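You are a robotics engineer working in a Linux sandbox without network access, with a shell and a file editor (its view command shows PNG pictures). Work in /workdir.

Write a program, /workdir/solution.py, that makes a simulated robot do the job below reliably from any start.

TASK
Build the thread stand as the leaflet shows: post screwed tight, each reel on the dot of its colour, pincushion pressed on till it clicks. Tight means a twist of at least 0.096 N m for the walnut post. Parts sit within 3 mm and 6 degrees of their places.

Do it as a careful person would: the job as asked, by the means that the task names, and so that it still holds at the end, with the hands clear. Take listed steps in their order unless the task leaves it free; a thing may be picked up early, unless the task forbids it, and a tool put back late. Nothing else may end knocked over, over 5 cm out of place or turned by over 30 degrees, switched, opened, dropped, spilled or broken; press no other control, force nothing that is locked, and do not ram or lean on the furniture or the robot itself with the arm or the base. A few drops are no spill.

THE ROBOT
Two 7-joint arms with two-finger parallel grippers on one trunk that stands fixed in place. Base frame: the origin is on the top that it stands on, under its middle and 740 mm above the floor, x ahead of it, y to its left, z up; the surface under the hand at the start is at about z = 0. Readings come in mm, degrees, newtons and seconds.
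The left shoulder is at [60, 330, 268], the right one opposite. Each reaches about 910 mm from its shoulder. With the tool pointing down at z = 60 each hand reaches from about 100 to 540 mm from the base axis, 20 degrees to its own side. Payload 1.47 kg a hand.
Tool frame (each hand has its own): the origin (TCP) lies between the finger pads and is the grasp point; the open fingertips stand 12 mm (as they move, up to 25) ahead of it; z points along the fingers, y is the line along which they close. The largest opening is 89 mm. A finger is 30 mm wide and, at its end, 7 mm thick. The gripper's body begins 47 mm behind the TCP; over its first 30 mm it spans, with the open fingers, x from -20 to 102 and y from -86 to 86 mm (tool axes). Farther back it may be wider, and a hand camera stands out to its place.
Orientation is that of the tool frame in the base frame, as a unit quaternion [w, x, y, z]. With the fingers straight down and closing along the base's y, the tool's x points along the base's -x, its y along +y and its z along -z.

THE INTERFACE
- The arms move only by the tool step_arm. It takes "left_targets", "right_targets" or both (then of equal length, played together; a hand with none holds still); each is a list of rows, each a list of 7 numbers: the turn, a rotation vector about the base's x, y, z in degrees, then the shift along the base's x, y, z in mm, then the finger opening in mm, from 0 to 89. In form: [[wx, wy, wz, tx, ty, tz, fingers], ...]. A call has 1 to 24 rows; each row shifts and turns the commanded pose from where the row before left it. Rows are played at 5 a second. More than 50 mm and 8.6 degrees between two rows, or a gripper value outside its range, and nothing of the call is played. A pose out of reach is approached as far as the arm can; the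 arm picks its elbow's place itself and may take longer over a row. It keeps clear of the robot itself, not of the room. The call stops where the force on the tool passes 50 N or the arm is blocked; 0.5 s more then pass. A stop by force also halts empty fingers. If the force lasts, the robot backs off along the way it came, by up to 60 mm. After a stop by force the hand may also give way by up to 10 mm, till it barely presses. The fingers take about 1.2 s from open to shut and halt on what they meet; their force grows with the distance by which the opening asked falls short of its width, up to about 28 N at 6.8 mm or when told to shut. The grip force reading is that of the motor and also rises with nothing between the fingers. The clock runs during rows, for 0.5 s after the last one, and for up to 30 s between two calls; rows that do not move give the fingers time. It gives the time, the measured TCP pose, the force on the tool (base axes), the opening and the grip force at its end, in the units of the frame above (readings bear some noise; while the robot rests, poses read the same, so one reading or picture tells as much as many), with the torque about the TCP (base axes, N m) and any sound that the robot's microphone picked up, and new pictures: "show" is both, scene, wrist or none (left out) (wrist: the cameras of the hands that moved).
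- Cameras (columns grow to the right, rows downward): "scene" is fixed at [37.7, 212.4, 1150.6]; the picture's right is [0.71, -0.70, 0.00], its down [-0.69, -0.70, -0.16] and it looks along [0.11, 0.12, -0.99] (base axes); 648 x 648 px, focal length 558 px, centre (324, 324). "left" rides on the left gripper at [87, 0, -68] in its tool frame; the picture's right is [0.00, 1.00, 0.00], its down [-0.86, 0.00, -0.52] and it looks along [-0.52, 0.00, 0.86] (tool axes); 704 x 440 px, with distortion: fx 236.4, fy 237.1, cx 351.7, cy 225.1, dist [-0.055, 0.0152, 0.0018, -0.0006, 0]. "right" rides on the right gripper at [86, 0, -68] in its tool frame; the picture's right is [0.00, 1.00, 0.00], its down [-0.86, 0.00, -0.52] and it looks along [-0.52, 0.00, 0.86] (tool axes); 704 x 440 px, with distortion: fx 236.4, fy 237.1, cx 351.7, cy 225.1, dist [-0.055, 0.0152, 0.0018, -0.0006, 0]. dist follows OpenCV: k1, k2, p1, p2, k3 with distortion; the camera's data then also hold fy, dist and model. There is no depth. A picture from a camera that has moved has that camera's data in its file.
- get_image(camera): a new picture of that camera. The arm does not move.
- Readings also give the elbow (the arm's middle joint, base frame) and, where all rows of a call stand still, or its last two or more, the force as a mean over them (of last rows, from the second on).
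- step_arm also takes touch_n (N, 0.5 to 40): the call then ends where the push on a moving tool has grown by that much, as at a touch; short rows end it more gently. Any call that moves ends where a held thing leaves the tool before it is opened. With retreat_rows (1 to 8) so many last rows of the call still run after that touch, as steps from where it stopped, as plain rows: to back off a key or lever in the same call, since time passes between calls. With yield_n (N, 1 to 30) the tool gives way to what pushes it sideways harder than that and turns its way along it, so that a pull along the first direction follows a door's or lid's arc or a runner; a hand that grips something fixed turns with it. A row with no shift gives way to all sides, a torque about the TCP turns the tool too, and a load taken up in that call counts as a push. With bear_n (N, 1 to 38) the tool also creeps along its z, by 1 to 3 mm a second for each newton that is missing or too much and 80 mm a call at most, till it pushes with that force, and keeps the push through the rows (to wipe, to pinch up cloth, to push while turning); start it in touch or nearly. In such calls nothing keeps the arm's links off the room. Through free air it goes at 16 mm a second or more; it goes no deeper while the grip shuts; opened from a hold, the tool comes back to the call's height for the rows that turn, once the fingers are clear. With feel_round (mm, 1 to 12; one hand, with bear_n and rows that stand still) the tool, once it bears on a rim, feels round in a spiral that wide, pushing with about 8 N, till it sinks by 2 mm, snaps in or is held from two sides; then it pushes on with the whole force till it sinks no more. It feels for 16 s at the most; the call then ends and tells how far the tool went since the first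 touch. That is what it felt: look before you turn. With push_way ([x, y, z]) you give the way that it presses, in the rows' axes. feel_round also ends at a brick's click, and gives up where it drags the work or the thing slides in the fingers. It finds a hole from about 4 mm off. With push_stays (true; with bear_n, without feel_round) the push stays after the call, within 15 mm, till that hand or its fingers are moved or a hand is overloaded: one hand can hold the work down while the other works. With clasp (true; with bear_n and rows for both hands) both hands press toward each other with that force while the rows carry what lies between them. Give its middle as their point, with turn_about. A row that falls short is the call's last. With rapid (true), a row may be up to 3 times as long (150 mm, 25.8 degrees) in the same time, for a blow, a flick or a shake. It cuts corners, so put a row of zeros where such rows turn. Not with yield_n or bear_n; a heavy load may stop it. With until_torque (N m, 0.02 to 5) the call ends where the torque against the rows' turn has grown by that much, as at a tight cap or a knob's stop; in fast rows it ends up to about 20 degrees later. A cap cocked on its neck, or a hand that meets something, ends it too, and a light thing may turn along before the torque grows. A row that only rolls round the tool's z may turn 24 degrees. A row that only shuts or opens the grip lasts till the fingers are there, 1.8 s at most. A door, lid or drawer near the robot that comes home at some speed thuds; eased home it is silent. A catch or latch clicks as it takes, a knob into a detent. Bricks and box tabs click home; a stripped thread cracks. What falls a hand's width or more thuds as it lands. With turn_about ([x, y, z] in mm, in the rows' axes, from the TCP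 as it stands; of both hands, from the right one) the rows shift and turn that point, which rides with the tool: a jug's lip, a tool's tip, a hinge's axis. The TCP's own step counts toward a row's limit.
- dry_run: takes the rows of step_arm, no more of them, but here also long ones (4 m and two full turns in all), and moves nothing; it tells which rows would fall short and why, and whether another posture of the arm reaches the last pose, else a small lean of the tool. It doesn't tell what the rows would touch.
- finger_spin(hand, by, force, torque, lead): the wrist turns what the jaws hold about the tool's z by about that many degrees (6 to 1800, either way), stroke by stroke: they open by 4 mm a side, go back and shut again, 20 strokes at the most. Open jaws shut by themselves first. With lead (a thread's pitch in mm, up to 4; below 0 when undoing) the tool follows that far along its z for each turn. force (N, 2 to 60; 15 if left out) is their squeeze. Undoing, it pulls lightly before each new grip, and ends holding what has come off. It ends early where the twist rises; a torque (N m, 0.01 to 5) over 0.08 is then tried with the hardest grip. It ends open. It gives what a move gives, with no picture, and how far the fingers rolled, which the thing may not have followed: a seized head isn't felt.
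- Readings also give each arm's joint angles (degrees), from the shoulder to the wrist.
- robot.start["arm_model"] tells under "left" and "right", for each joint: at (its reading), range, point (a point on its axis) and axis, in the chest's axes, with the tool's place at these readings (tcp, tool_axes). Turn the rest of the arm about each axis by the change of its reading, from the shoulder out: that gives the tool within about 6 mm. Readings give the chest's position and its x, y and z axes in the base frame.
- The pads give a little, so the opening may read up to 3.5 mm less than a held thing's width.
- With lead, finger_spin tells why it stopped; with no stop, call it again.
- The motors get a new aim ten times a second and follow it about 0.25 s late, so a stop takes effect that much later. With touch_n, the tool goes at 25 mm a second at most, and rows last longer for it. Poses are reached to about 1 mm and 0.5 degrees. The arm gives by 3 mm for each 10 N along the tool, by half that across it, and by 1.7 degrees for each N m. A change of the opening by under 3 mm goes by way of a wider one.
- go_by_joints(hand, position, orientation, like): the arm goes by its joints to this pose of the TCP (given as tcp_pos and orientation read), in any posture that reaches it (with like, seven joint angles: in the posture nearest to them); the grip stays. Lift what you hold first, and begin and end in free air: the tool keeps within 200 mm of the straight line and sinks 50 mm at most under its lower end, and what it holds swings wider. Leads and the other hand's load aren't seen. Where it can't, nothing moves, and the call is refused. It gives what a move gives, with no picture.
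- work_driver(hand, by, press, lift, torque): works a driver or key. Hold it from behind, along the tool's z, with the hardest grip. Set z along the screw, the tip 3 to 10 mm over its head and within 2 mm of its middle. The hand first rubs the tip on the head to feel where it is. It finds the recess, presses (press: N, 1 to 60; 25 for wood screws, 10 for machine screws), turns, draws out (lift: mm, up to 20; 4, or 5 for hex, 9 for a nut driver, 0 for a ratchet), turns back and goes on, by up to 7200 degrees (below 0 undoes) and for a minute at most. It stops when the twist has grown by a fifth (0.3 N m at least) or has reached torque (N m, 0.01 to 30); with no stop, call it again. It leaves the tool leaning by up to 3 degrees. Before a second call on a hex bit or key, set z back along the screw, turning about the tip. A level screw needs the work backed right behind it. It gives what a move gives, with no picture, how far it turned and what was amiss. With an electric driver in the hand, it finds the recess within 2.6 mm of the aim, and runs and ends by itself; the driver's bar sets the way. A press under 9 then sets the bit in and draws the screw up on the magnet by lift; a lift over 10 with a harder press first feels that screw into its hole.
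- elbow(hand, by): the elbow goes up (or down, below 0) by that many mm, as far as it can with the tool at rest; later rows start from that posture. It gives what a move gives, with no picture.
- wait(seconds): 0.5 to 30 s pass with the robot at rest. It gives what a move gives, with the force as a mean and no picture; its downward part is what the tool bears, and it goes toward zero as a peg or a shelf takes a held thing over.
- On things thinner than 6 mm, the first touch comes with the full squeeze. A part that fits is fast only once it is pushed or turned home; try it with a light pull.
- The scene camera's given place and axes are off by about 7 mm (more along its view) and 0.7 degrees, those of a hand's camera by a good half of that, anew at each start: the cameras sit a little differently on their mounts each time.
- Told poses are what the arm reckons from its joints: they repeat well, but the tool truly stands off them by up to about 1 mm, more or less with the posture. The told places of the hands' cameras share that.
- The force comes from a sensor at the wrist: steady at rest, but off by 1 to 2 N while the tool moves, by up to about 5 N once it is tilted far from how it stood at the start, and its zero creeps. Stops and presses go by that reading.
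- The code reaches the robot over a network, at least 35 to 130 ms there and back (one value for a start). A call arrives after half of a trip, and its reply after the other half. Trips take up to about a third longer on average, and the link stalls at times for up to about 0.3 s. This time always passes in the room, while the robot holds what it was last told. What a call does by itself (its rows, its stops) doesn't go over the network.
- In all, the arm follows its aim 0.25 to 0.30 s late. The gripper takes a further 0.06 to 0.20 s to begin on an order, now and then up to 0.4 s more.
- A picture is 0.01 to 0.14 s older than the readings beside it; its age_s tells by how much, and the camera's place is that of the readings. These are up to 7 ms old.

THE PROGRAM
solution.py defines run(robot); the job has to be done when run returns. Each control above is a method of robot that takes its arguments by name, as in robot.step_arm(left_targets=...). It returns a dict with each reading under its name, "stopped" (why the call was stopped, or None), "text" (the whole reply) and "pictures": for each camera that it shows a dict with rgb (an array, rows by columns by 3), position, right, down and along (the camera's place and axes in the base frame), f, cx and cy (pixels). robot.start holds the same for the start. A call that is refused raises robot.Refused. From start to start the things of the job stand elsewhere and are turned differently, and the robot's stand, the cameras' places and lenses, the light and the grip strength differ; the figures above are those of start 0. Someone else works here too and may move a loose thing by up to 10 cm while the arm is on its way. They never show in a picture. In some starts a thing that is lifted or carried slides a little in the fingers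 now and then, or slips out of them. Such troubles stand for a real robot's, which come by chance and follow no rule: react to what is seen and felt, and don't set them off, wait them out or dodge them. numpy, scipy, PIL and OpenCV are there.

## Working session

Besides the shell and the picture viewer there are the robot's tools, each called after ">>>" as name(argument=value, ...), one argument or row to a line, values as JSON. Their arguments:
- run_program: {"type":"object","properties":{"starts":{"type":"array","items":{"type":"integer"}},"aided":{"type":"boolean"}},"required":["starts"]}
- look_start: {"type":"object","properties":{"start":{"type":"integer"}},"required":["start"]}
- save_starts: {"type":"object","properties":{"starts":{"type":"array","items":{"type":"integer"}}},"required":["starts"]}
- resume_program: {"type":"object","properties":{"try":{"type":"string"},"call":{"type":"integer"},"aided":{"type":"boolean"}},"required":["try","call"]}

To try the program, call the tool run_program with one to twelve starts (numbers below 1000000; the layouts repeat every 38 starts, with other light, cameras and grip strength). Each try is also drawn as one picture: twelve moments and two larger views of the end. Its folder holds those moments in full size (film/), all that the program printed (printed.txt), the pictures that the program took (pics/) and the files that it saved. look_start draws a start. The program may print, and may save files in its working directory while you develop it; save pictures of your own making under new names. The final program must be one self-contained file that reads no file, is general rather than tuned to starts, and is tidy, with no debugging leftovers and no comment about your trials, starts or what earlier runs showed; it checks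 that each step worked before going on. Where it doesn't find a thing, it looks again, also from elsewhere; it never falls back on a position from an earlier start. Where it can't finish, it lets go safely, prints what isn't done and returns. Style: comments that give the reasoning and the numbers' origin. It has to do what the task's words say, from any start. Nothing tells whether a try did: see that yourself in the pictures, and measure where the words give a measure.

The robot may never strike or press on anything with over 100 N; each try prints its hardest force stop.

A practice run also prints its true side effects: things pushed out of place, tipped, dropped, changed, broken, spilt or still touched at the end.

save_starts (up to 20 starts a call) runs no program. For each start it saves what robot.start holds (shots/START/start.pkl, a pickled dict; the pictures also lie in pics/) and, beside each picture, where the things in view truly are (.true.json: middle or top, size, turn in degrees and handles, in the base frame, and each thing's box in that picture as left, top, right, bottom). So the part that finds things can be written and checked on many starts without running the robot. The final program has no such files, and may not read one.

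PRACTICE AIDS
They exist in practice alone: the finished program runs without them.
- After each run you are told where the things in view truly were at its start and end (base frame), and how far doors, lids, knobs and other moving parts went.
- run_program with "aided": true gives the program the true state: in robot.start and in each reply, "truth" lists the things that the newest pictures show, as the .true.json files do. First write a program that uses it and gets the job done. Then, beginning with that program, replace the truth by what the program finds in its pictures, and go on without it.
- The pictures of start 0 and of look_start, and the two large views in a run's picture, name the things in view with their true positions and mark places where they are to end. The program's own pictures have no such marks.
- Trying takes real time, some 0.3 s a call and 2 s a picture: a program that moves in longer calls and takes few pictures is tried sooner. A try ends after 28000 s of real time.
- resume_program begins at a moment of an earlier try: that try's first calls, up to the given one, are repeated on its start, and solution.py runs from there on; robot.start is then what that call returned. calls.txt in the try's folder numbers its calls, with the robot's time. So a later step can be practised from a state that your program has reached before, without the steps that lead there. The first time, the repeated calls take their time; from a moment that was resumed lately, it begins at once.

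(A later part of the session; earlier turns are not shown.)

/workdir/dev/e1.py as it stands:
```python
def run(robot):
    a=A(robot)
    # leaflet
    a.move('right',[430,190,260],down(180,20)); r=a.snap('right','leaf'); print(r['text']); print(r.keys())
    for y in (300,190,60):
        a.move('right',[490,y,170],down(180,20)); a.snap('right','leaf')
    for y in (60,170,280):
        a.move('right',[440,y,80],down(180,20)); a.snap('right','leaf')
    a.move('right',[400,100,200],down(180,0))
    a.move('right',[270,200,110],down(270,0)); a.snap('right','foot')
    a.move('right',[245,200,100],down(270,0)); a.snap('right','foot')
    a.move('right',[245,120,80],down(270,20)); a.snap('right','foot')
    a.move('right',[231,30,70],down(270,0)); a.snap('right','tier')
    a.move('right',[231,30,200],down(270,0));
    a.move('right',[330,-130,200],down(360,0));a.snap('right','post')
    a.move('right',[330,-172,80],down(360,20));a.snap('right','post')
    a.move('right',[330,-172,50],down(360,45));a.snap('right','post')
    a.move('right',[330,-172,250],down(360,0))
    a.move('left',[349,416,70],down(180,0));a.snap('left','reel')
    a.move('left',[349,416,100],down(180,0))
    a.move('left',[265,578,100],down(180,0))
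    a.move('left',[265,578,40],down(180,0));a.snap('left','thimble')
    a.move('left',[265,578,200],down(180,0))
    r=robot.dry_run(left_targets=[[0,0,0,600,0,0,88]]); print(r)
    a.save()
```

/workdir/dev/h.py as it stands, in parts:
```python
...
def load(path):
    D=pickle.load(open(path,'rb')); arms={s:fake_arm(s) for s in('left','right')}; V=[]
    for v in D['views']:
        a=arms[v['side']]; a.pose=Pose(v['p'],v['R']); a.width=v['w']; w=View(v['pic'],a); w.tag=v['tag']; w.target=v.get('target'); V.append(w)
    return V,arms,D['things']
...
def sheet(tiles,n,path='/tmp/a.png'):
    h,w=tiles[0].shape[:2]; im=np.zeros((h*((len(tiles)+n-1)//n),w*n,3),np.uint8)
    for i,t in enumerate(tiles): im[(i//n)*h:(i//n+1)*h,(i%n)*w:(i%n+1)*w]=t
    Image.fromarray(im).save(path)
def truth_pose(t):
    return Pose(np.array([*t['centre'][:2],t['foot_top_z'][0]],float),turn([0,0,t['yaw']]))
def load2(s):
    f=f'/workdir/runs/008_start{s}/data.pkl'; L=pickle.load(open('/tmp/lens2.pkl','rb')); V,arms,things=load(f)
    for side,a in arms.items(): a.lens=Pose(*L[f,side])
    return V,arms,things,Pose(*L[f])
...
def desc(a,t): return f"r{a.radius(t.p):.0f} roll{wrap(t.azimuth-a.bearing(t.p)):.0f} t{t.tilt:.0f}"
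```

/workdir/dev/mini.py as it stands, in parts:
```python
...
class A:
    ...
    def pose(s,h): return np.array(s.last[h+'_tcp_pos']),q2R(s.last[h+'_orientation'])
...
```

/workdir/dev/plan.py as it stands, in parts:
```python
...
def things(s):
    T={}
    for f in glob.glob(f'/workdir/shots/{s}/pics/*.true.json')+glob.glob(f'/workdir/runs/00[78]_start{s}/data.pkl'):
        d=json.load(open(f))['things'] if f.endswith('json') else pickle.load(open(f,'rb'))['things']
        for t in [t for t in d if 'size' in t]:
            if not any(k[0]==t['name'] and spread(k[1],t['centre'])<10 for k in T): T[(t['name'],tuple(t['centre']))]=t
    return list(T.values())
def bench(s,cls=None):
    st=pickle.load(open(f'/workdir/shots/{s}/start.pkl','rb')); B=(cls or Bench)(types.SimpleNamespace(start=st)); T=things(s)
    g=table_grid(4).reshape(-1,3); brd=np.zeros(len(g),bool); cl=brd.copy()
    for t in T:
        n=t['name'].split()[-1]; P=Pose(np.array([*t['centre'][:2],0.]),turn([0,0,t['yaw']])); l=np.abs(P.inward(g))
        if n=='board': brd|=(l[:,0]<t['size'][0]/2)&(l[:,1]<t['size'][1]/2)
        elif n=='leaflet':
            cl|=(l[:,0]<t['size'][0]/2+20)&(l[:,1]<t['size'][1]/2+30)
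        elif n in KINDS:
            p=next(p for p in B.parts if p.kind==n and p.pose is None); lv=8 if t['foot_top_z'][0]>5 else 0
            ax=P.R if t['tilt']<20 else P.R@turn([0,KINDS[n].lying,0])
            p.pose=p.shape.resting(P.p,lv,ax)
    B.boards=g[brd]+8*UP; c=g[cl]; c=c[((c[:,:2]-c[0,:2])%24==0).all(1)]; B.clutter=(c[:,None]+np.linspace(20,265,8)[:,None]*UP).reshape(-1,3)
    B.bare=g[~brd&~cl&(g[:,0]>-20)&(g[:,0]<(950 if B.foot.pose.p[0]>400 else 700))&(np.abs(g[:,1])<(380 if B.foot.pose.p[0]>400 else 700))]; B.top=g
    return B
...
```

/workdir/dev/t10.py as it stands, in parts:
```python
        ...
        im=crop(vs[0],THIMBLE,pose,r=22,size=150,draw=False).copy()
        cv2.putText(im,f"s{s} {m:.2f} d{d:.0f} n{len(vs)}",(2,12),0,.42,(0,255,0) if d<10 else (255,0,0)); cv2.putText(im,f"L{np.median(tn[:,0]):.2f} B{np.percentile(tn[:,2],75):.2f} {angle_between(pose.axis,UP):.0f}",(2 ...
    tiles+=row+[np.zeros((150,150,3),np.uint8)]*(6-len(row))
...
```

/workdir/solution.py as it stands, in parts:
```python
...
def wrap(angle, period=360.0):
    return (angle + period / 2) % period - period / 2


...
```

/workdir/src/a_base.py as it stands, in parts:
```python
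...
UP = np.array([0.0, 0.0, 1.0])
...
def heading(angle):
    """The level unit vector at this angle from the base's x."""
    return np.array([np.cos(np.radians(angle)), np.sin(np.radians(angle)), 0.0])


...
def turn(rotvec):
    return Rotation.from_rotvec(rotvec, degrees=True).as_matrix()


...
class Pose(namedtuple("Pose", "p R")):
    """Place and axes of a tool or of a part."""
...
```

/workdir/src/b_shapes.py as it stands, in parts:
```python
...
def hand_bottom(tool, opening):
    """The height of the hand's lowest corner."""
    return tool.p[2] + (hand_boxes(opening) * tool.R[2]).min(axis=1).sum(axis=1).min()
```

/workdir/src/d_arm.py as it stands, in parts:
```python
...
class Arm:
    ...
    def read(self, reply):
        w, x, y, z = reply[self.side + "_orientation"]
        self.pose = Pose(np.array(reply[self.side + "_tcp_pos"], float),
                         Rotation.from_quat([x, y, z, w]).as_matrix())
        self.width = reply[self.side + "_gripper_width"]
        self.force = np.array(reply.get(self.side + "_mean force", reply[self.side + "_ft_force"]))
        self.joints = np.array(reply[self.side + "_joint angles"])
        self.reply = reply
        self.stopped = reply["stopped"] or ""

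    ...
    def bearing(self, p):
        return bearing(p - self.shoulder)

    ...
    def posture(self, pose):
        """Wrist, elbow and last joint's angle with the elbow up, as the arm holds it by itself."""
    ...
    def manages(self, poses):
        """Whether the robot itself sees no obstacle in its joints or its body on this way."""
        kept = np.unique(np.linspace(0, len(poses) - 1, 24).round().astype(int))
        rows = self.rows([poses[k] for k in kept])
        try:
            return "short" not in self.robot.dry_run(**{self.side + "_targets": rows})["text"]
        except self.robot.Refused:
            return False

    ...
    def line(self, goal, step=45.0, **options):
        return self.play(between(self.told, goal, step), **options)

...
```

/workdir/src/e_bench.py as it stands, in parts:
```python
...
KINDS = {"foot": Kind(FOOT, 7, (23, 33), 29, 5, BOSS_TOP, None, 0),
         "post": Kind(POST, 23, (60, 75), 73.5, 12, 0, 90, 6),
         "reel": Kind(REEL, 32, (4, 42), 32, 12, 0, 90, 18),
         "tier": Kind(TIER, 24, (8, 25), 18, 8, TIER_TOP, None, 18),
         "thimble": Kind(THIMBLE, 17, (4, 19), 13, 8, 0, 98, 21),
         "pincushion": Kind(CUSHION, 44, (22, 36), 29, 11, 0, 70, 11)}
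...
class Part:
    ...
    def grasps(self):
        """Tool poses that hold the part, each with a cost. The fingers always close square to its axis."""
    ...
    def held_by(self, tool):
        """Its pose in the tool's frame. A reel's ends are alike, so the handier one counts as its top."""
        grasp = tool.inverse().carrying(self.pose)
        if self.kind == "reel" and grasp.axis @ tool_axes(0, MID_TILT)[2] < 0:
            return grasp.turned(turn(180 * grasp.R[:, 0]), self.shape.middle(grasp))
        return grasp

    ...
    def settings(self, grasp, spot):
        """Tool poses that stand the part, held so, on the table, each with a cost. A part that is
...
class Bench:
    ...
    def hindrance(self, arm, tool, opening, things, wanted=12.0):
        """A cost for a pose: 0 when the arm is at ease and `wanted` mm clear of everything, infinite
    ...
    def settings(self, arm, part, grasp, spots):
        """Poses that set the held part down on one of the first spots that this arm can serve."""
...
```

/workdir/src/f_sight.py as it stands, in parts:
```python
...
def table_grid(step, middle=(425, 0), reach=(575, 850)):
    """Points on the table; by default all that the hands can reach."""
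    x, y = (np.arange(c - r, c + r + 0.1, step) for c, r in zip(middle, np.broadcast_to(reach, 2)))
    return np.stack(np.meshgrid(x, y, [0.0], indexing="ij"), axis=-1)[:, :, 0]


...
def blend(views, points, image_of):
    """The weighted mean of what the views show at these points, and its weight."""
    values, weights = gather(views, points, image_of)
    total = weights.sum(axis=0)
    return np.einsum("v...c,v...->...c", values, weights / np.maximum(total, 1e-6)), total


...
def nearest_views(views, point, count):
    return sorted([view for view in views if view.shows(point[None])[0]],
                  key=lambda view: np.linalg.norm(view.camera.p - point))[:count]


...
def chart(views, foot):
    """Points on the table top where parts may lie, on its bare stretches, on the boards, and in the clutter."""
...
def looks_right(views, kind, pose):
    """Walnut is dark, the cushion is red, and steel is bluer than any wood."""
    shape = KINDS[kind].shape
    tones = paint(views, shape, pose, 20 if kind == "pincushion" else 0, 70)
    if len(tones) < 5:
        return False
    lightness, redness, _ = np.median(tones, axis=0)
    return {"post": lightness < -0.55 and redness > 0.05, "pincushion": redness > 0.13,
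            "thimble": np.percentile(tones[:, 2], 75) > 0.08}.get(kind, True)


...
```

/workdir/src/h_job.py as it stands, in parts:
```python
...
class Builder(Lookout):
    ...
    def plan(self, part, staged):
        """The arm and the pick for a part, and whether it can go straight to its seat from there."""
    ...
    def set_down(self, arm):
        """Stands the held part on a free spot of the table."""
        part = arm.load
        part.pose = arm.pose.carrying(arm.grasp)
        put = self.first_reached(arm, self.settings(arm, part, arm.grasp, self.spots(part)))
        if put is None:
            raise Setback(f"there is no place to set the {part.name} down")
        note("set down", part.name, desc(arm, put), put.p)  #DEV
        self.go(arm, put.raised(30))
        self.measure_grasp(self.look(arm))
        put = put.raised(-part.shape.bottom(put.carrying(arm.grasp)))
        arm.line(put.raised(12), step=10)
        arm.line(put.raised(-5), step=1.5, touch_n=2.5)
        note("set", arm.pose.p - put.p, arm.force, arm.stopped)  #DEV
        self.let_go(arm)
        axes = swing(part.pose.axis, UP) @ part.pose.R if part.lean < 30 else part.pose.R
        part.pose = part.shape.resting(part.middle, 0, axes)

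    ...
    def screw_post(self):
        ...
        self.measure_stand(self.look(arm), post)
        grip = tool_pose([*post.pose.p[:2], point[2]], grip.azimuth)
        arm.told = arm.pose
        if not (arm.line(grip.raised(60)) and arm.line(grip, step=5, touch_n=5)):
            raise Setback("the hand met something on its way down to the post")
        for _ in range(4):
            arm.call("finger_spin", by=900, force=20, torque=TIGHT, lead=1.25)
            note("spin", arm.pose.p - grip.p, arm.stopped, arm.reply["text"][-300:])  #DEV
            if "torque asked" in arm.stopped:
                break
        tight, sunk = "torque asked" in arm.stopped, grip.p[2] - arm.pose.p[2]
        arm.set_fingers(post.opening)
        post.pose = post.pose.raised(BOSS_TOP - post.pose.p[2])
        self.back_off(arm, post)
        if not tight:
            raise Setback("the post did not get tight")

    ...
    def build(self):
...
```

View /tmp/a.png

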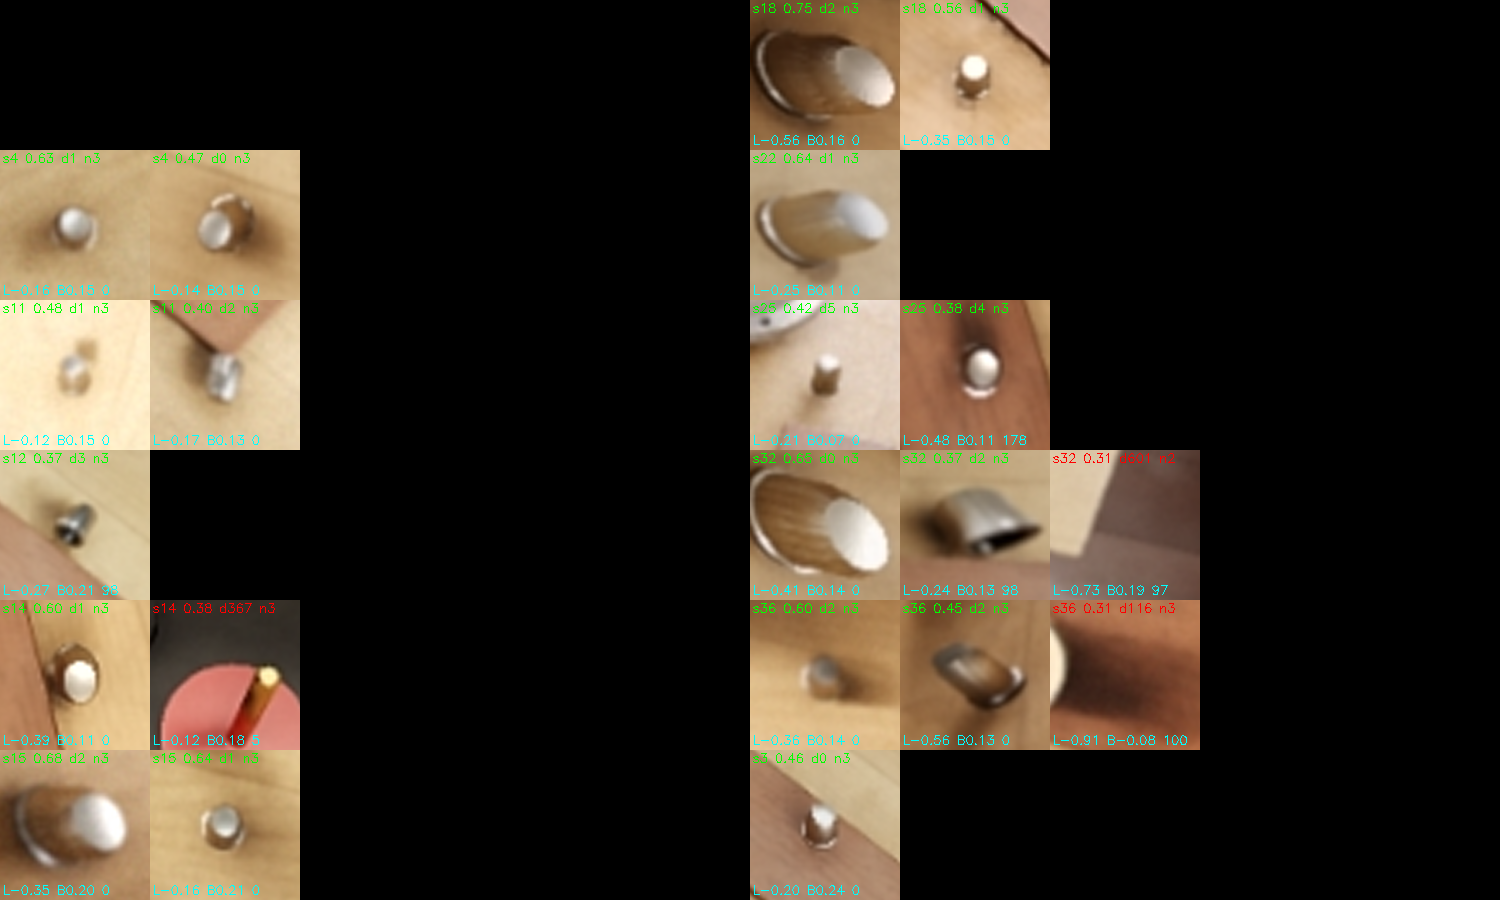

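```bash
cd /workdir && sed -i 's/"thimble": np.percentile(tones\[:, 2\], 75) > 0.08/"thimble": np.percentile(tones[:, 2], 90) > 0.08/' src/f_sight.py && sed -i 's/tn\[:,2\],75/tn[:,2],90/' dev/t10.py && cd dev && (python t10.py 2 4 11 12 14 15 & python t10.py 18 22 25 32 36 3; wait); python -c "
from h import *
a,b=[pickle.load(open(f'/tmp/tiles{s}.pkl','rb')) for s in(2,18)]
sheet(sum([a[i*6:i*6+4]+b[i*6:i*6+4] for i in range(6)],[]),8)"; cat > /tmp/x.py <<'E'
import sys; sys.path.insert(0,'/workdir/dev')
from plan import *
B=bench(16); p=[p for p in B.parts if p.kind=='thimble' and p.lean>50][0]; a=B.arms[0]; print(p.middle,p.pose.axis)
for c,t in p.grasps():
    g=p.held_by(t); S=p.settings(g,np.array([400,300,0.])); h=[B.hindrance(a,q,p.opening,B.things(p)) for _,q in S]
    print(round(c,1),desc(a,t),t.p.round(1),round(B.hindrance(a,t,p.opening,B.things(p)),1),len(S),S and (round(S[0][0],1),round(max(hand_bottom(q,p.opening) for _,q in S),1),round(min(h),1)))
E
python /tmp/x.py | head -30
```

```text
[145.   603.     8.41] [ 0.05  0.99 -0.14]
0.3 r287 roll14 t0 [145.  603.7  27.5] inf 0 []
0.6 r289 roll14 t0 [145.2 606.7  27.5] inf 0 []
0.9 r284 roll14 t0 [144.9 600.8  27.5] inf 0 []
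1.2 r292 roll14 t0 [145.3 609.7  27.5] inf 0 []
0.3 r289 roll14 t-10 [145.2 606.7  29.7] inf 18 (np.float64(1.3), np.float64(-2.5), inf)
0.6 r292 roll14 t-10 [145.3 609.7  29.7] inf 18 (np.float64(1.3), np.float64(0.4), inf)
0.9 r287 roll14 t-10 [145.  603.7  29.7] inf 18 (np.float64(1.3), np.float64(-5.5), inf)
1.2 r295 roll14 t-10 [145.5 612.6  29.7] inf 18 (np.float64(1.3), np.float64(3.4), np.float64(0.7))
0.3 r284 roll14 t10 [144.9 600.8  29.7] inf 0 []
0.6 r287 roll14 t10 [145.  603.8  29.7] inf 0 []
0.9 r281 roll15 t10 [144.7 597.8  29.7] inf 0 []
1.2 r289 roll14 t10 [145.2 606.7  29.7] inf 0 []
0.3 r292 roll14 t-18 [145.3 609.   30.9] inf 36 (np.float64(0.6), np.float64(-1.3), inf)
0.9 r295 roll14 t-18 [145.5 612.   30.9] inf 36 (np.float64(0.6), np.float64(1.6), 0.3)
0.9 r289 roll14 t-18 [145.2 606.   30.9] inf 36 (np.float64(0.6), np.float64(-4.2), inf)
0.4 r281 roll15 t18 [144.8 598.5  30.9] inf 0 []
0.6 r284 roll14 t18 [144.9 601.5  30.9] inf 0 []
1.1 r279 roll15 t18 [144.6 595.5  30.9] inf 0 []
1.2 r287 roll14 t18 [145.1 604.4  30.9] inf 0 []
0.7 r294 roll14 t-28 [145.5 611.7  31.6] inf 36 (np.float64(1.0), np.float64(-3.5), inf)
1.0 r291 roll14 t-28 [145.3 608.7  31.6] inf 36 (np.float64(1.0), np.float64(-6.4), inf)
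0.6 r279 roll15 t28 [144.6 595.8  31.6] inf 0 []
0.7 r282 roll15 t28 [144.8 598.7  31.6] inf 0 []
1.4 r276 roll15 t28 [144.5 592.8  31.6] inf 0 []
1.3 r285 roll14 t28 [144.9 601.7  31.6] inf 0 []
0.6 r276 roll15 t40 [144.5 592.8  31.3] inf 0 []
0.7 r279 roll15 t40 [144.6 595.8  31.3] inf 0 []
1.4 r273 roll15 t40 [144.3 589.9  31.3] inf 0 []
1.3 r282 roll15 t40 [144.8 598.8  31.3] inf 0 []
```

View /tmp/a.png

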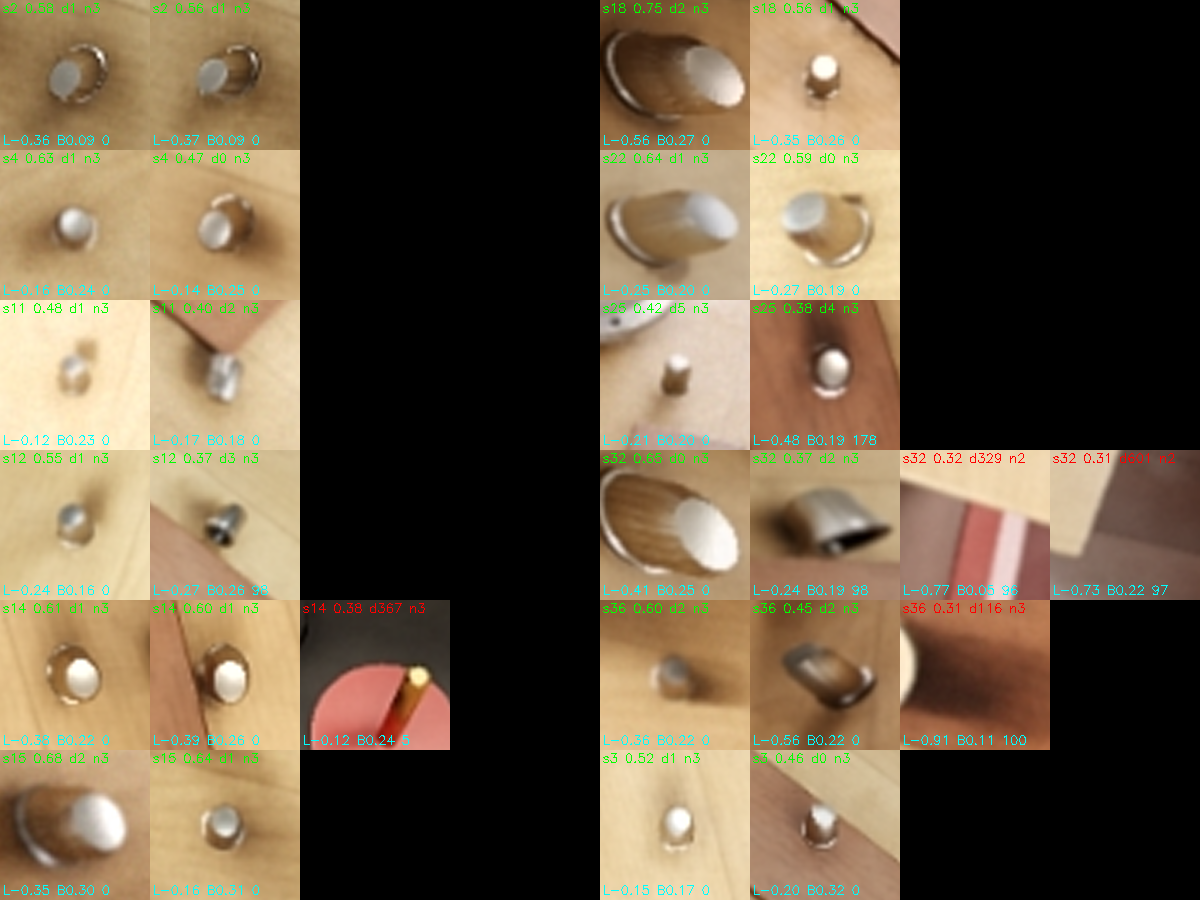

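```bash
cd /workdir && sed -i 's/np.percentile(tones\[:, 2\], 90) > 0.08/np.percentile(tones[:, 2], 90) > 0.05/' src/f_sight.py && cat > /tmp/x.py <<'E'
import sys; sys.path.insert(0,'/workdir/dev')
from h import *
tiles=[]
for s in (11,12,32,16):
    if s==16:
        f='/workdir/runs/007_start16/data.pkl'; V,arms,things=load(f); L=pickle.load(open('/tmp/lens.pkl','rb'))
        for k in L:
            if 'start16' in str(k) and isinstance(k,tuple): arms[k[1]].lens=Pose(*L[k])
        foot=truth_pose([t for t in things if 'foot' in t['name']][0])
    else: V,arms,things,foot=load2(s)
    t=[t for t in things if 'thimble' in t['name'] and t['tilt']>50][0]; b=[t for t in things if 'spool' in t['name']][0]; c=np.array(t['centre'])
    print(s,t['centre'],t['yaw'],t['tilt'],b['centre'],b['size'],b['yaw'])
    top,bare,boards,cl=chart([v for v in V if v.tag!='close'],foot)
    g=table_grid(0.3,c[:2],50); vs=nearest_views(V,c,1)
    im,w=blend(vs,g+8*UP,lambda v:v.rgb.astype(np.float32)); im=im.astype(np.uint8).copy()
    P=lambda p:(int((p[1]-c[1]+50)/.3),int((p[0]-c[0]+50)/.3))
    for q in boards: cv2.circle(im,P(q),2,(0,255,255),-1)
    R=turn([0,0,b['yaw']]); cv2.polylines(im,[np.int32([P(b['centre']+R@[u*b['size'][0]/2,v*b['size'][1]/2,0]) for u,v in((1,1),(1,-1),(-1,-1),(-1,1))])],True,(255,0,255),1)
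    cv2.line(im,P(c),P(c+30*heading(t['yaw'])),(0,255,0),1)
    tiles.append(im)
sheet(tiles,4)
E
python /tmp/x.py
```

```text
11 [203.0, 610.0, 9.0] -64.0 90 [155.0, 430.0, 4.0] [350.0, 70.0, 8.0] -90.0
12 [150.0, 584.0, 9.0] 97.0 90 [205.0, 480.0, 4.0] [350.0, 70.0, 8.0] -90.0
32 [103.0, 527.0, 9.0] 89.0 90 [155.0, 430.0, 4.0] [350.0, 70.0, 8.0] -90.0
16 [145.0, 603.0, 9.0] 87.0 90 [205.0, 480.0, 4.0] [350.0, 70.0, 8.0] -90.0
```

View /tmp/a.png

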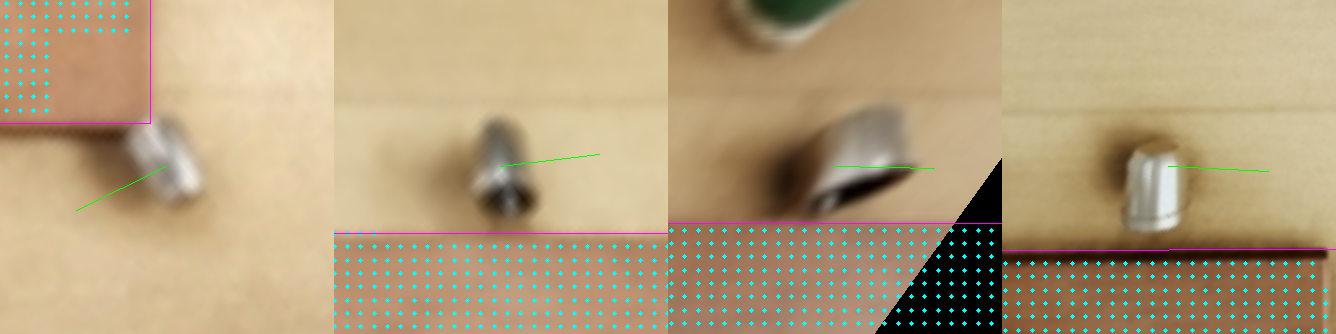

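```bash
cd /workdir && python - <<'E'
p='dev/plan.py'; s=open(p).read()
s=s.replace("ax=P.R if t['tilt']<20 else P.R@turn([0,KINDS[n].lying,0])","ax=P.R if t['tilt']<20 else P.R@turn([KINDS[n].lying*(1 if n!='thimble' or t['yaw']<0 else -1)*-1,0,0])")
open(p,'w').write(s)
E
cat > dev/fake.py <<'E'
from plan import *
import h
class Fake:
    class Refused(Exception): pass
    def __init__(s,st):
        s.start=st; s.r=dict(st); s.B=None; s.t=0
    def pose(s,side):
        w,x,y,z=s.r[side+'_orientation']; return Pose(np.array(s.r[side+'_tcp_pos'],float),Rotation.from_quat([x,y,z,w]).as_matrix())
    def put(s,side,P):
        x,y,z,w=Rotation.from_matrix(P.R).as_quat(); s.r=dict(s.r); s.r[side+'_orientation']=[w,x,y,z]; s.r[side+'_tcp_pos']=list(P.p)
        a=[a for a in s.B.arms if a.side==side][0]; j=list(s.r[side+'_joint angles']); j[0]=a.sense*a.bearing(a.posture(P)[0]); s.r[side+'_joint angles']=j; s.r['stopped']=None; s.r['text']='click'
    def step_arm(s,**k):
        side='left' if 'left_targets' in k else 'right'; P=s.pose(side); rows=k[side+'_targets']; assert 1<=len(rows)<=24
        for r in rows:
            assert np.linalg.norm(r[:3])<=8.6 and np.linalg.norm(r[3:6])<=50,r
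            P=Pose(P.p+r[3:6],turn(r[:3])@P.R)
        s.put(side,P); s.r[side+'_gripper_width']=r[6] or s.cur.form.width; s.t+=len(rows)*.2+.6; return s.r
    def dry_run(s,**k): return {'text':'ok'}
    def go_by_joints(s,**k): return s.r
    def finger_spin(s,**k): s.r=dict(s.r,stopped='torque asked'); return s.r
h.sounds=lambda a:''
class T(Builder):
    def look(s,arm): return None
    def examine(s,v,p): s.robot.cur=p
    def mind_neighbours(s,*a): pass
    def measure_grasp(s,*a): pass
    def measure_stand(s,*a): pass
    def get_bearings(s,*a): pass
    def sits(s,v,p): p.pose=p.seat; return True
for s in map(int,sys.argv[1:]):
    B=bench(s,T); B.robot=Fake(B.robot.start); B.robot.B=B
    for a in B.arms: a.robot=B.robot
    log=[]; h.note=lambda *a: log.append(' '.join(map(h._f,a))) if a[0] in('plan','SETBACK','set down','mount') else None
    B.build(); print(s,round(B.robot.t),[p.name for p in B.parts if not p.fitted]); print('\n'.join(log))
E
cd dev && python fake.py 16 2>&1 | tail -32
```

```text
16 340 []
plan post left True 0.48 r524 roll74 t0
mount post r226 roll35 t0
plan green reel left True 0.59 r500 roll-47 t-10
mount green reel r275 roll-43 t-10
plan blue reel left True 1.58 r120 roll-3 t-28
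mount blue reel r244 roll33 t-28
plan red reel left False 1.65 r407 roll31 t-28
set down red reel r386 roll-48 t62 [387.4 124.9 28.9]
plan red reel right True 0.87 r550 roll7 t0
mount red reel r584 roll35 t0
plan yellow reel left True 0.59 r340 roll-39 t-10
mount yellow reel r224 roll-52 t-10
plan tier left True 0.33 r345 roll60 t0
mount tier r226 roll35 t-0
plan thimble left True 0.93 r373 roll-98 t0
mount thimble r252 roll-67 t0
plan thimble left False 3.80 r290 roll107 t50
set down thimble r281 roll-84 t-28 [88.4 610.0 31.3]
plan thimble left True 1.13 r280 roll-88 t0
mount thimble r205 roll96 t0
plan pincushion left True 0.29 r494 roll64 t0
mount pincushion r226 roll35 t0
```

```bash
cd /workdir && sed -i "s/(1 if n!='thimble' or t\['yaw'\]<0 else -1)\*-1/(-1 if n=='thimble' else 1)*-1/" dev/plan.py && cat > build.sh <<'E'
#!/bin/bash
# ./build.sh -> development build with log; ./build.sh final -> without the #DEV lines
cd /workdir
if [ "$1" = final ]; then cat src/*.py | grep -v '#DEV$' > solution.py; else cat src/*.py dev/wrap.py "$@" > solution.py; fi
python -m py_compile solution.py && wc -l solution.py; rm -rf __pycache__
E
./build.sh
```

```text
1612 solution.py
```

>>> run_program(
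  starts=[0,6,22,14],
  aided=true,
)

```text
start 0: the program ran to its end; ended at 383 s after 209 calls; force stops 0; side effects: none; picture: runs/009_start0/film.png
truly, at the start (base frame, mm): iron stand foot middle [245.0, 200.0, 33.0], turned -90.0 degrees; cotton reel middle [349.0, 416.0, 21.0], turned 61.0 degrees; cotton reel middle [400.0, 558.0, 21.0], turned -20.0 degrees; cotton reel middle [106.0, 575.0, 21.0], turned -124.0 degrees; cotton reel middle [220.0, 608.0, 29.0], turned -168.0 degrees; round tier middle [231.0, 30.0, 21.0], turned -90.0 degrees; steel thimble middle [126.0, 671.0, 11.0], turned -79.0 degrees; steel thimble middle [265.0, 578.0, 11.0], turned -98.0 degrees; walnut post middle [201.0, -175.0, 64.0], turned -90.0 degrees; pincushion middle [262.0, -172.0, 30.0], turned -125.0 degrees; thread stand leaflet middle [613.0, 192.0, 133.0], turned -88.0 degrees; spool board middle [205.0, 480.0, 4.0], turned -90.0 degrees; gingham napkin middle [559.0, -197.0, 20.0], its own corners [[464.0, -145.0, 1.0], [502.0, -244.0, 1.0], [565.0, -322.0, 1.0], [677.0, -142.0, 2.0]], 23% lying open; tier board middle [231.0, -55.0, 10.0], turned -90.0 degrees
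truly, at the end (base frame, mm): iron stand foot middle [243.0, 201.0, 33.0], turned -90.0 degrees; cotton reel middle [349.0, 416.0, 21.0], turned 61.0 degrees; cotton reel middle [400.0, 558.0, 21.0], turned -20.0 degrees; cotton reel middle [106.0, 575.0, 21.0], turned -124.0 degrees; cotton reel middle [220.0, 608.0, 29.0], turned -168.0 degrees; round tier middle [231.0, 30.0, 21.0], turned -90.0 degrees; steel thimble middle [126.0, 671.0, 11.0], turned -79.0 degrees; steel thimble middle [265.0, 578.0, 11.0], turned -98.0 degrees; walnut post middle [243.0, 201.0, 78.0], turned -129.0 degrees; pincushion middle [262.0, -172.0, 30.0], turned -125.0 degrees; spool board middle [205.0, 480.0, 4.0], turned -90.0 degrees
what seemed to be the green reel is the blue reel; trying again
what seemed to be the green reel is the blue reel; trying again
what seemed to be the green reel is the blue reel; trying again
what seemed to be the green reel is the blue reel; trying again
what seemed to be the green reel is the blue reel; trying again
what seemed to be the green reel is the blue reel; trying again
what seemed to be the green reel is the blue reel; trying again
what seemed to be the green reel is the blue reel; trying again

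start 6: the program ran to its end; ended at 393 s after 205 calls; force stops 0; side effects: none; picture: runs/009_start6/film.png
truly, at the start (base frame, mm): iron stand foot middle [195.0, 150.0, 33.0], turned -90.0 degrees; cotton reel middle [318.0, 532.0, 21.0], turned -42.0 degrees; cotton reel middle [340.0, 443.0, 21.0], turned -62.0 degrees; cotton reel middle [229.0, 269.0, 21.0], turned -19.0 degrees; cotton reel middle [321.0, 382.0, 21.0], turned 1.0 degrees; round tier middle [181.0, -20.0, 21.0], turned -90.0 degrees; steel thimble middle [230.0, 349.0, 11.0], turned -27.0 degrees; steel thimble middle [107.0, 507.0, 11.0], turned 74.0 degrees; walnut post middle [151.0, -225.0, 64.0], turned -90.0 degrees; pincushion middle [286.0, -279.0, 22.0], turned 20.0 degrees; thread stand leaflet middle [558.0, 151.0, 133.0], turned -93.0 degrees; tier board middle [181.0, -105.0, 10.0], turned -90.0 degrees; gingham napkin middle [509.0, -247.0, 20.0], its own corners [[415.0, -195.0, 1.0], [452.0, -293.0, 1.0], [515.0, -372.0, 1.0], [627.0, -192.0, 2.0]], 23% lying open; spool board middle [155.0, 430.0, 4.0], turned -90.0 degrees
truly, at the end (base frame, mm): iron stand foot middle [194.0, 148.0, 33.0], turned -90.0 degrees; cotton reel middle [318.0, 532.0, 21.0], turned -42.0 degrees; cotton reel middle [340.0, 443.0, 21.0], turned -62.0 degrees; cotton reel middle [229.0, 269.0, 21.0], turned -19.0 degrees; cotton reel middle [321.0, 382.0, 21.0], turned 1.0 degrees; round tier middle [181.0, -20.0, 21.0], turned -90.0 degrees; steel thimble middle [230.0, 349.0, 11.0], turned -27.0 degrees; steel thimble middle [107.0, 507.0, 11.0], turned 74.0 degrees; walnut post middle [194.0, 148.0, 78.0], turned -97.0 degrees; pincushion middle [286.0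, -279.0, 22.0], turned 20.0 degrees; spool board middle [155.0, 430.0, 4.0], turned -90.0 degrees; thread stand leaflet middle [558.0, 151.0, 133.0], turned -93.0 degrees
what seemed to be the green reel is the blue reel; trying again
what seemed to be the green reel is the blue reel; trying again
what seemed to be the green reel is the blue reel; trying again
what seemed to be the green reel is the blue reel; trying again
what seemed to be the green reel is the blue reel; trying again
what seemed to be the green reel is the blue reel; trying again
what seemed to be the green reel is the blue reel; trying again
what seemed to be the green reel is the blue reel; trying again

start 22: the program ran to its end; ended at 377 s after 198 calls; force stops 0; side effects: none; picture: runs/009_start22/film.png
truly, at the start (base frame, mm): iron stand foot middle [489.0, -43.0, 33.0], turned 0.0 degrees; cotton reel middle [304.0, -95.0, 29.0], turned 0.0 degrees; cotton reel middle [269.0, 62.0, 21.0], turned 114.0 degrees; cotton reel middle [146.0, -28.0, 21.0], turned -7.0 degrees; cotton reel middle [351.0, 33.0, 21.0], turned 154.0 degrees; round tier middle [670.0, -69.0, 21.0], turned 0.0 degrees; steel thimble middle [340.0, -31.0, 11.0], turned -95.0 degrees; steel thimble middle [242.0, 5.0, 11.0], turned 18.0 degrees; walnut post middle [875.0, -99.0, 64.0], turned 0.0 degrees; pincushion middle [619.0, 36.0, 22.0], turned -179.0 degrees; thread stand leaflet middle [373.0, 308.0, 133.0], turned -2.0 degrees; spool board middle [220.0, -95.0, 4.0], turned 0.0 degrees
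truly, at the end (base frame, mm): iron stand foot middle [489.0, -43.0, 33.0], turned 0.0 degrees; cotton reel middle [304.0, -95.0, 29.0], turned 0.0 degrees; cotton reel middle [269.0, 62.0, 21.0], turned 114.0 degrees; cotton reel middle [146.0, -28.0, 21.0], turned -7.0 degrees; cotton reel middle [351.0, 33.0, 21.0], turned 154.0 degrees; round tier middle [670.0, -69.0, 21.0], turned 0.0 degrees; steel thimble middle [340.0, -31.0, 11.0], turned -95.0 degrees; steel thimble middle [242.0, 5.0, 11.0], turned 18.0 degrees; walnut post middle [489.0, -43.0, 78.0], turned -2.0 degrees; pincushion middle [619.0, 36.0, 22.0], turned -179.0 degrees; spool board middle [220.0, -95.0, 4.0], turned 0.0 degrees; thread stand leaflet middle [376.0, 329.0, 133.0], turned -7.0 degrees; tier board middle [755.0, -69.0, 10.0], turned 0.0 degrees
what seemed to be the green reel is the blue reel; trying again
what seemed to be the green reel is the blue reel; trying again
what seemed to be the green reel is the blue reel; trying again
what seemed to be the green reel is the blue reel; trying again
what seemed to be the green reel is the blue reel; trying again
what seemed to be the green reel is the blue reel; trying again
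what seemed to be the green reel is the blue reel; trying again
what seemed to be the green reel is the blue reel; trying again

start 14: the program ran to its end; ended at 1079 s after 898 calls; force stops 0; side effects: reel yellow is still touched; picture: runs/009_start14/film.png
truly, at the start (base frame, mm): iron stand foot middle [255.0, -198.0, 33.0], turned -91.0 degrees; cotton reel middle [339.0, -64.0, 21.0], turned -38.0 degrees; cotton reel middle [49.0, 189.0, 21.0], turned 56.0 degrees; cotton reel middle [216.0, 178.0, 29.0], turned 118.0 degrees; cotton reel middle [348.0, 187.0, 21.0], turned 112.0 degrees; round tier middle [231.0, -370.0, 21.0], turned -90.0 degrees; steel thimble middle [107.0, 187.0, 11.0], turned -93.0 degrees; steel thimble middle [158.0, 184.0, 11.0], turned 38.0 degrees; walnut post middle [201.0, -575.0, 64.0], turned -90.0 degrees; spool board middle [205.0, 80.0, 4.0], turned -90.0 degrees; thread stand leaflet middle [605.0, -252.0, 133.0], turned -90.0 degrees; tier board middle [231.0, -455.0, 10.0], turned -90.0 degrees
truly, at the end (base frame, mm): iron stand foot middle [254.0, -198.0, 33.0], turned -91.0 degrees; cotton reel middle [221.0, -164.0, 37.0], turned 62.0 degrees; cotton reel middle [351.0, -50.0, 61.0], turned 114.0 degrees; cotton reel middle [287.0, -232.0, 37.0], turned 58.0 degrees; cotton reel middle [288.0, -165.0, 37.0], turned 122.0 degrees; round tier middle [231.0, -370.0, 21.0], turned -90.0 degrees; steel thimble middle [107.0, 187.0, 11.0], turned -93.0 degrees; steel thimble middle [158.0, 184.0, 11.0], turned 38.0 degrees; walnut post middle [254.0, -198.0, 78.0], turned -82.0 degrees; pincushion middle [89.0, -636.0, 22.0], turned -100.0 degrees; spool board middle [205.0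, 80.0, 4.0], turned -90.0 degrees; thread stand leaflet middle [605.0, -252.0, 133.0], turned -90.0 degrees; tier board middle [231.0, -455.0, 10.0], turned -90.0 degrees
the yellow reel is not where it was seen; trying again
the yellow reel has slid too far in the fingers; trying again
the yellow reel is not held so that it can be put on; trying again
the yellow reel is not held so that it can be put on; trying again
the yellow reel is not held so that it can be put on; trying again
the yellow reel is not held so that it can be put on; trying again
the yellow reel is not held so that it can be put on; trying again
```

```bash
cd /workdir && cut -c1-420 runs/009_start0/log.txt | head -48
```

```text
106s #90 v18 cal right 5 0.85 [245.5 200.9 0.0] [-2.0 -2.5 -0.7] [0.1 0.2 0.2]
147s #116 v23 cal left 5 0.83 [244.0 201.4 0.0] [4.1 0.0 -1.8] [0.2 0.0 0.1]
147s #116 v23 found tier 0.87 [230.8 30.7 21.0] 0.00
147s #116 v23 found pincushion 0.81 [262.0 -170.2 31.8] 0.00
147s #116 v23 found post 0.63 [201.2 -173.7 64.5] 0.00
147s #116 v23 found blue reel 1.16 [220.3 609.6 29.8] 0.00
147s #116 v23 found green reel 1.15 [220.3 609.6 29.8] 0.00
147s #116 v23 found red reel 1.02 [350.1 417.7 21.2] 0.00
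147s #116 v23 found yellow reel 1.02 [350.1 417.7 21.2] 0.00
147s #116 v23 found thimble 0.57 [265.3 579.7 12.0] 0.00
147s #116 v23 found thimble 0.55 [126.6 672.2 9.7] 0.00
187s #123 v23 reach True r523 th-74 roll74 t0
187s #124 v23 reach True r224 th-35 roll-115 t0
187s #124 v23 plan post left True 0.51 r523 th-74 roll74 t0
191s #127 v24 examine post 0.63 [200.2 -172.6 63.0] 0.00
191s #127 v24 neighbour pincushion 0.85
193s #129 v25 examine post 0.63 [200.1 -172.6 63.2] 0.00
198s #131 v25 grip post 22.70 [-0.1 -0.0 0.1] [0.3 0.1 -0.3]
200s #133 v25 mount post r225 th-35 roll-5 t-0
203s #136 v26 grasp post 1 0.67 [1.3 0.1 0.8] [1.0 -0.3 3.2]
203s #136 v26 stand foot 0.81 [-0.0 0.5 -0.1] [-0.2 0.1 -0.1]
205s #138 v27 grasp post 1 0.66 [-0.1 0.3 -0.4] [0.1 0.0 0.2]
205s #138 v27 stand foot 0.84 [0.2 -0.3 -0.1] [-0.1 0.1 0.0]
206s #139 v27 aim [-0.5 -0.2 8.8] [0.2 -0.1 -0.3]
208s #140 v27 slide post [1.0 -0.6 6.5] [0.1 0.0 0.4] stopped in row 4 (left hand): the force  
215s #141 v27 feel [-2.8 1.7 -1.9] [0.5 -0.0 6.6] t: 215.3 | left_tcp_pos: [241.4, 201.7, 110.8] | left_orientation: [-0.005, 0.94, -0.34, 0.004] | left_ft_force: [0.9, -0.7, 0.1] | left_mean force: [0.46, -0.02, 6.6] | left_moment: [0.0, 0.04, 0.0] | left_gripper_width: 22.7 | left_grasp_force: 28.0 | left_joint angles: [33.8, -45.0, 2.5, 173.9, 1.4, 50.9, -5.1] | left_elbow: [-83.0, 422.8, 512.0] | right_tcp_pos: [
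217s #142 v27 slide post [0.0 -0.2 -1.9] [0.5 0.5 0.5] stopped in row 2 (left hand): the force  
220s #145 v28 stand foot 0.83 [-2.2 1.0 -0.2] [-0.1 0.1 0.2]
220s #145 v28 sits post 0.57 [-0.5 0.5 -2.0] [-0.0 -0.0 50.7]
221s #149 v29 stand foot 0.84 [-0.1 0.2 -0.3] [-0.1 0.0 0.0]
277s #152 v29 spin [0.1 -1.6 -3.6]   [-0.03, -0.02, 0.0] | right_gripper_width: 88.8 | right_grasp_force: 0.0 | right_joint angles: [-77.4, 4.1, -13.2, 95.5, 0.9, 80.4, -0.9] | right_elbow: [64.0, -403.0, 557.0] | chest position: [-0.0, -0.1, 268.0] | chest axes: [[1.0, 0.0, 0.0], [0.0, 1.0, 0.0], [0.0, 0.0, 1.0]] | fingers rolled: 900.0 | strokes: 6
324s #153 v29 spin [0.2 -1.3 -6.1] the twist at the wrist rose to the torque asked for rce: 0.0 | right_joint angles: [-77.3, 4.1, -13.2, 95.5, 0.9, 80.4, -0.9] | right_elbow: [64.0, -403.0, 557.0] | chest position: [-0.0, -0.1, 268.0] | chest axes: [[1.0, 0.0, 0.0], [0.0, 1.0, 0.0], [0.0, 0.0, 1.0]] | fingers rolled: 525.0 | strokes: 5 | stopped: the twist at the wrist rose to the torque asked for
340s #163 v29 reach True r324 th60 roll-15 t-10
340s #164 v29 reach True r271 th-37 roll-43 t-10
340s #164 v29 plan green reel left True 0.91 r324 th60 roll-15 t-10
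342s #167 v30 examine green reel 0.89 [214.5 604.0 21.4] 0.00
342s #167 v30 colours red=-0.28 blue=0.53 green=0.32 yellow=-0.54
342s #167 v30 SETBACK what seemed to be the green reel is the blue reel
344s #169 v30 reach True r324 th60 roll-15 t-10
344s #170 v30 reach True r271 th-37 roll-43 t-10
344s #170 v30 plan green reel left True 0.94 r324 th60 roll-15 t-10
347s #173 v31 examine green reel 0.84 [219.2 608.7 29.6] 0.00
347s #173 v31 colours red=-0.27 blue=0.53 green=0.31 yellow=-0.53
347s #173 v31 SETBACK what seemed to be the green reel is the blue reel
349s #175 v31 reach True r317 th60 roll-15 t-10
349s #176 v31 reach True r271 th-37 roll-43 t-10
349s #176 v31 plan green reel left True 0.91 r317 th60 roll-15 t-10
352s #179 v32 examine green reel 0.84 [219.1 608.5 29.5] 0.00
```

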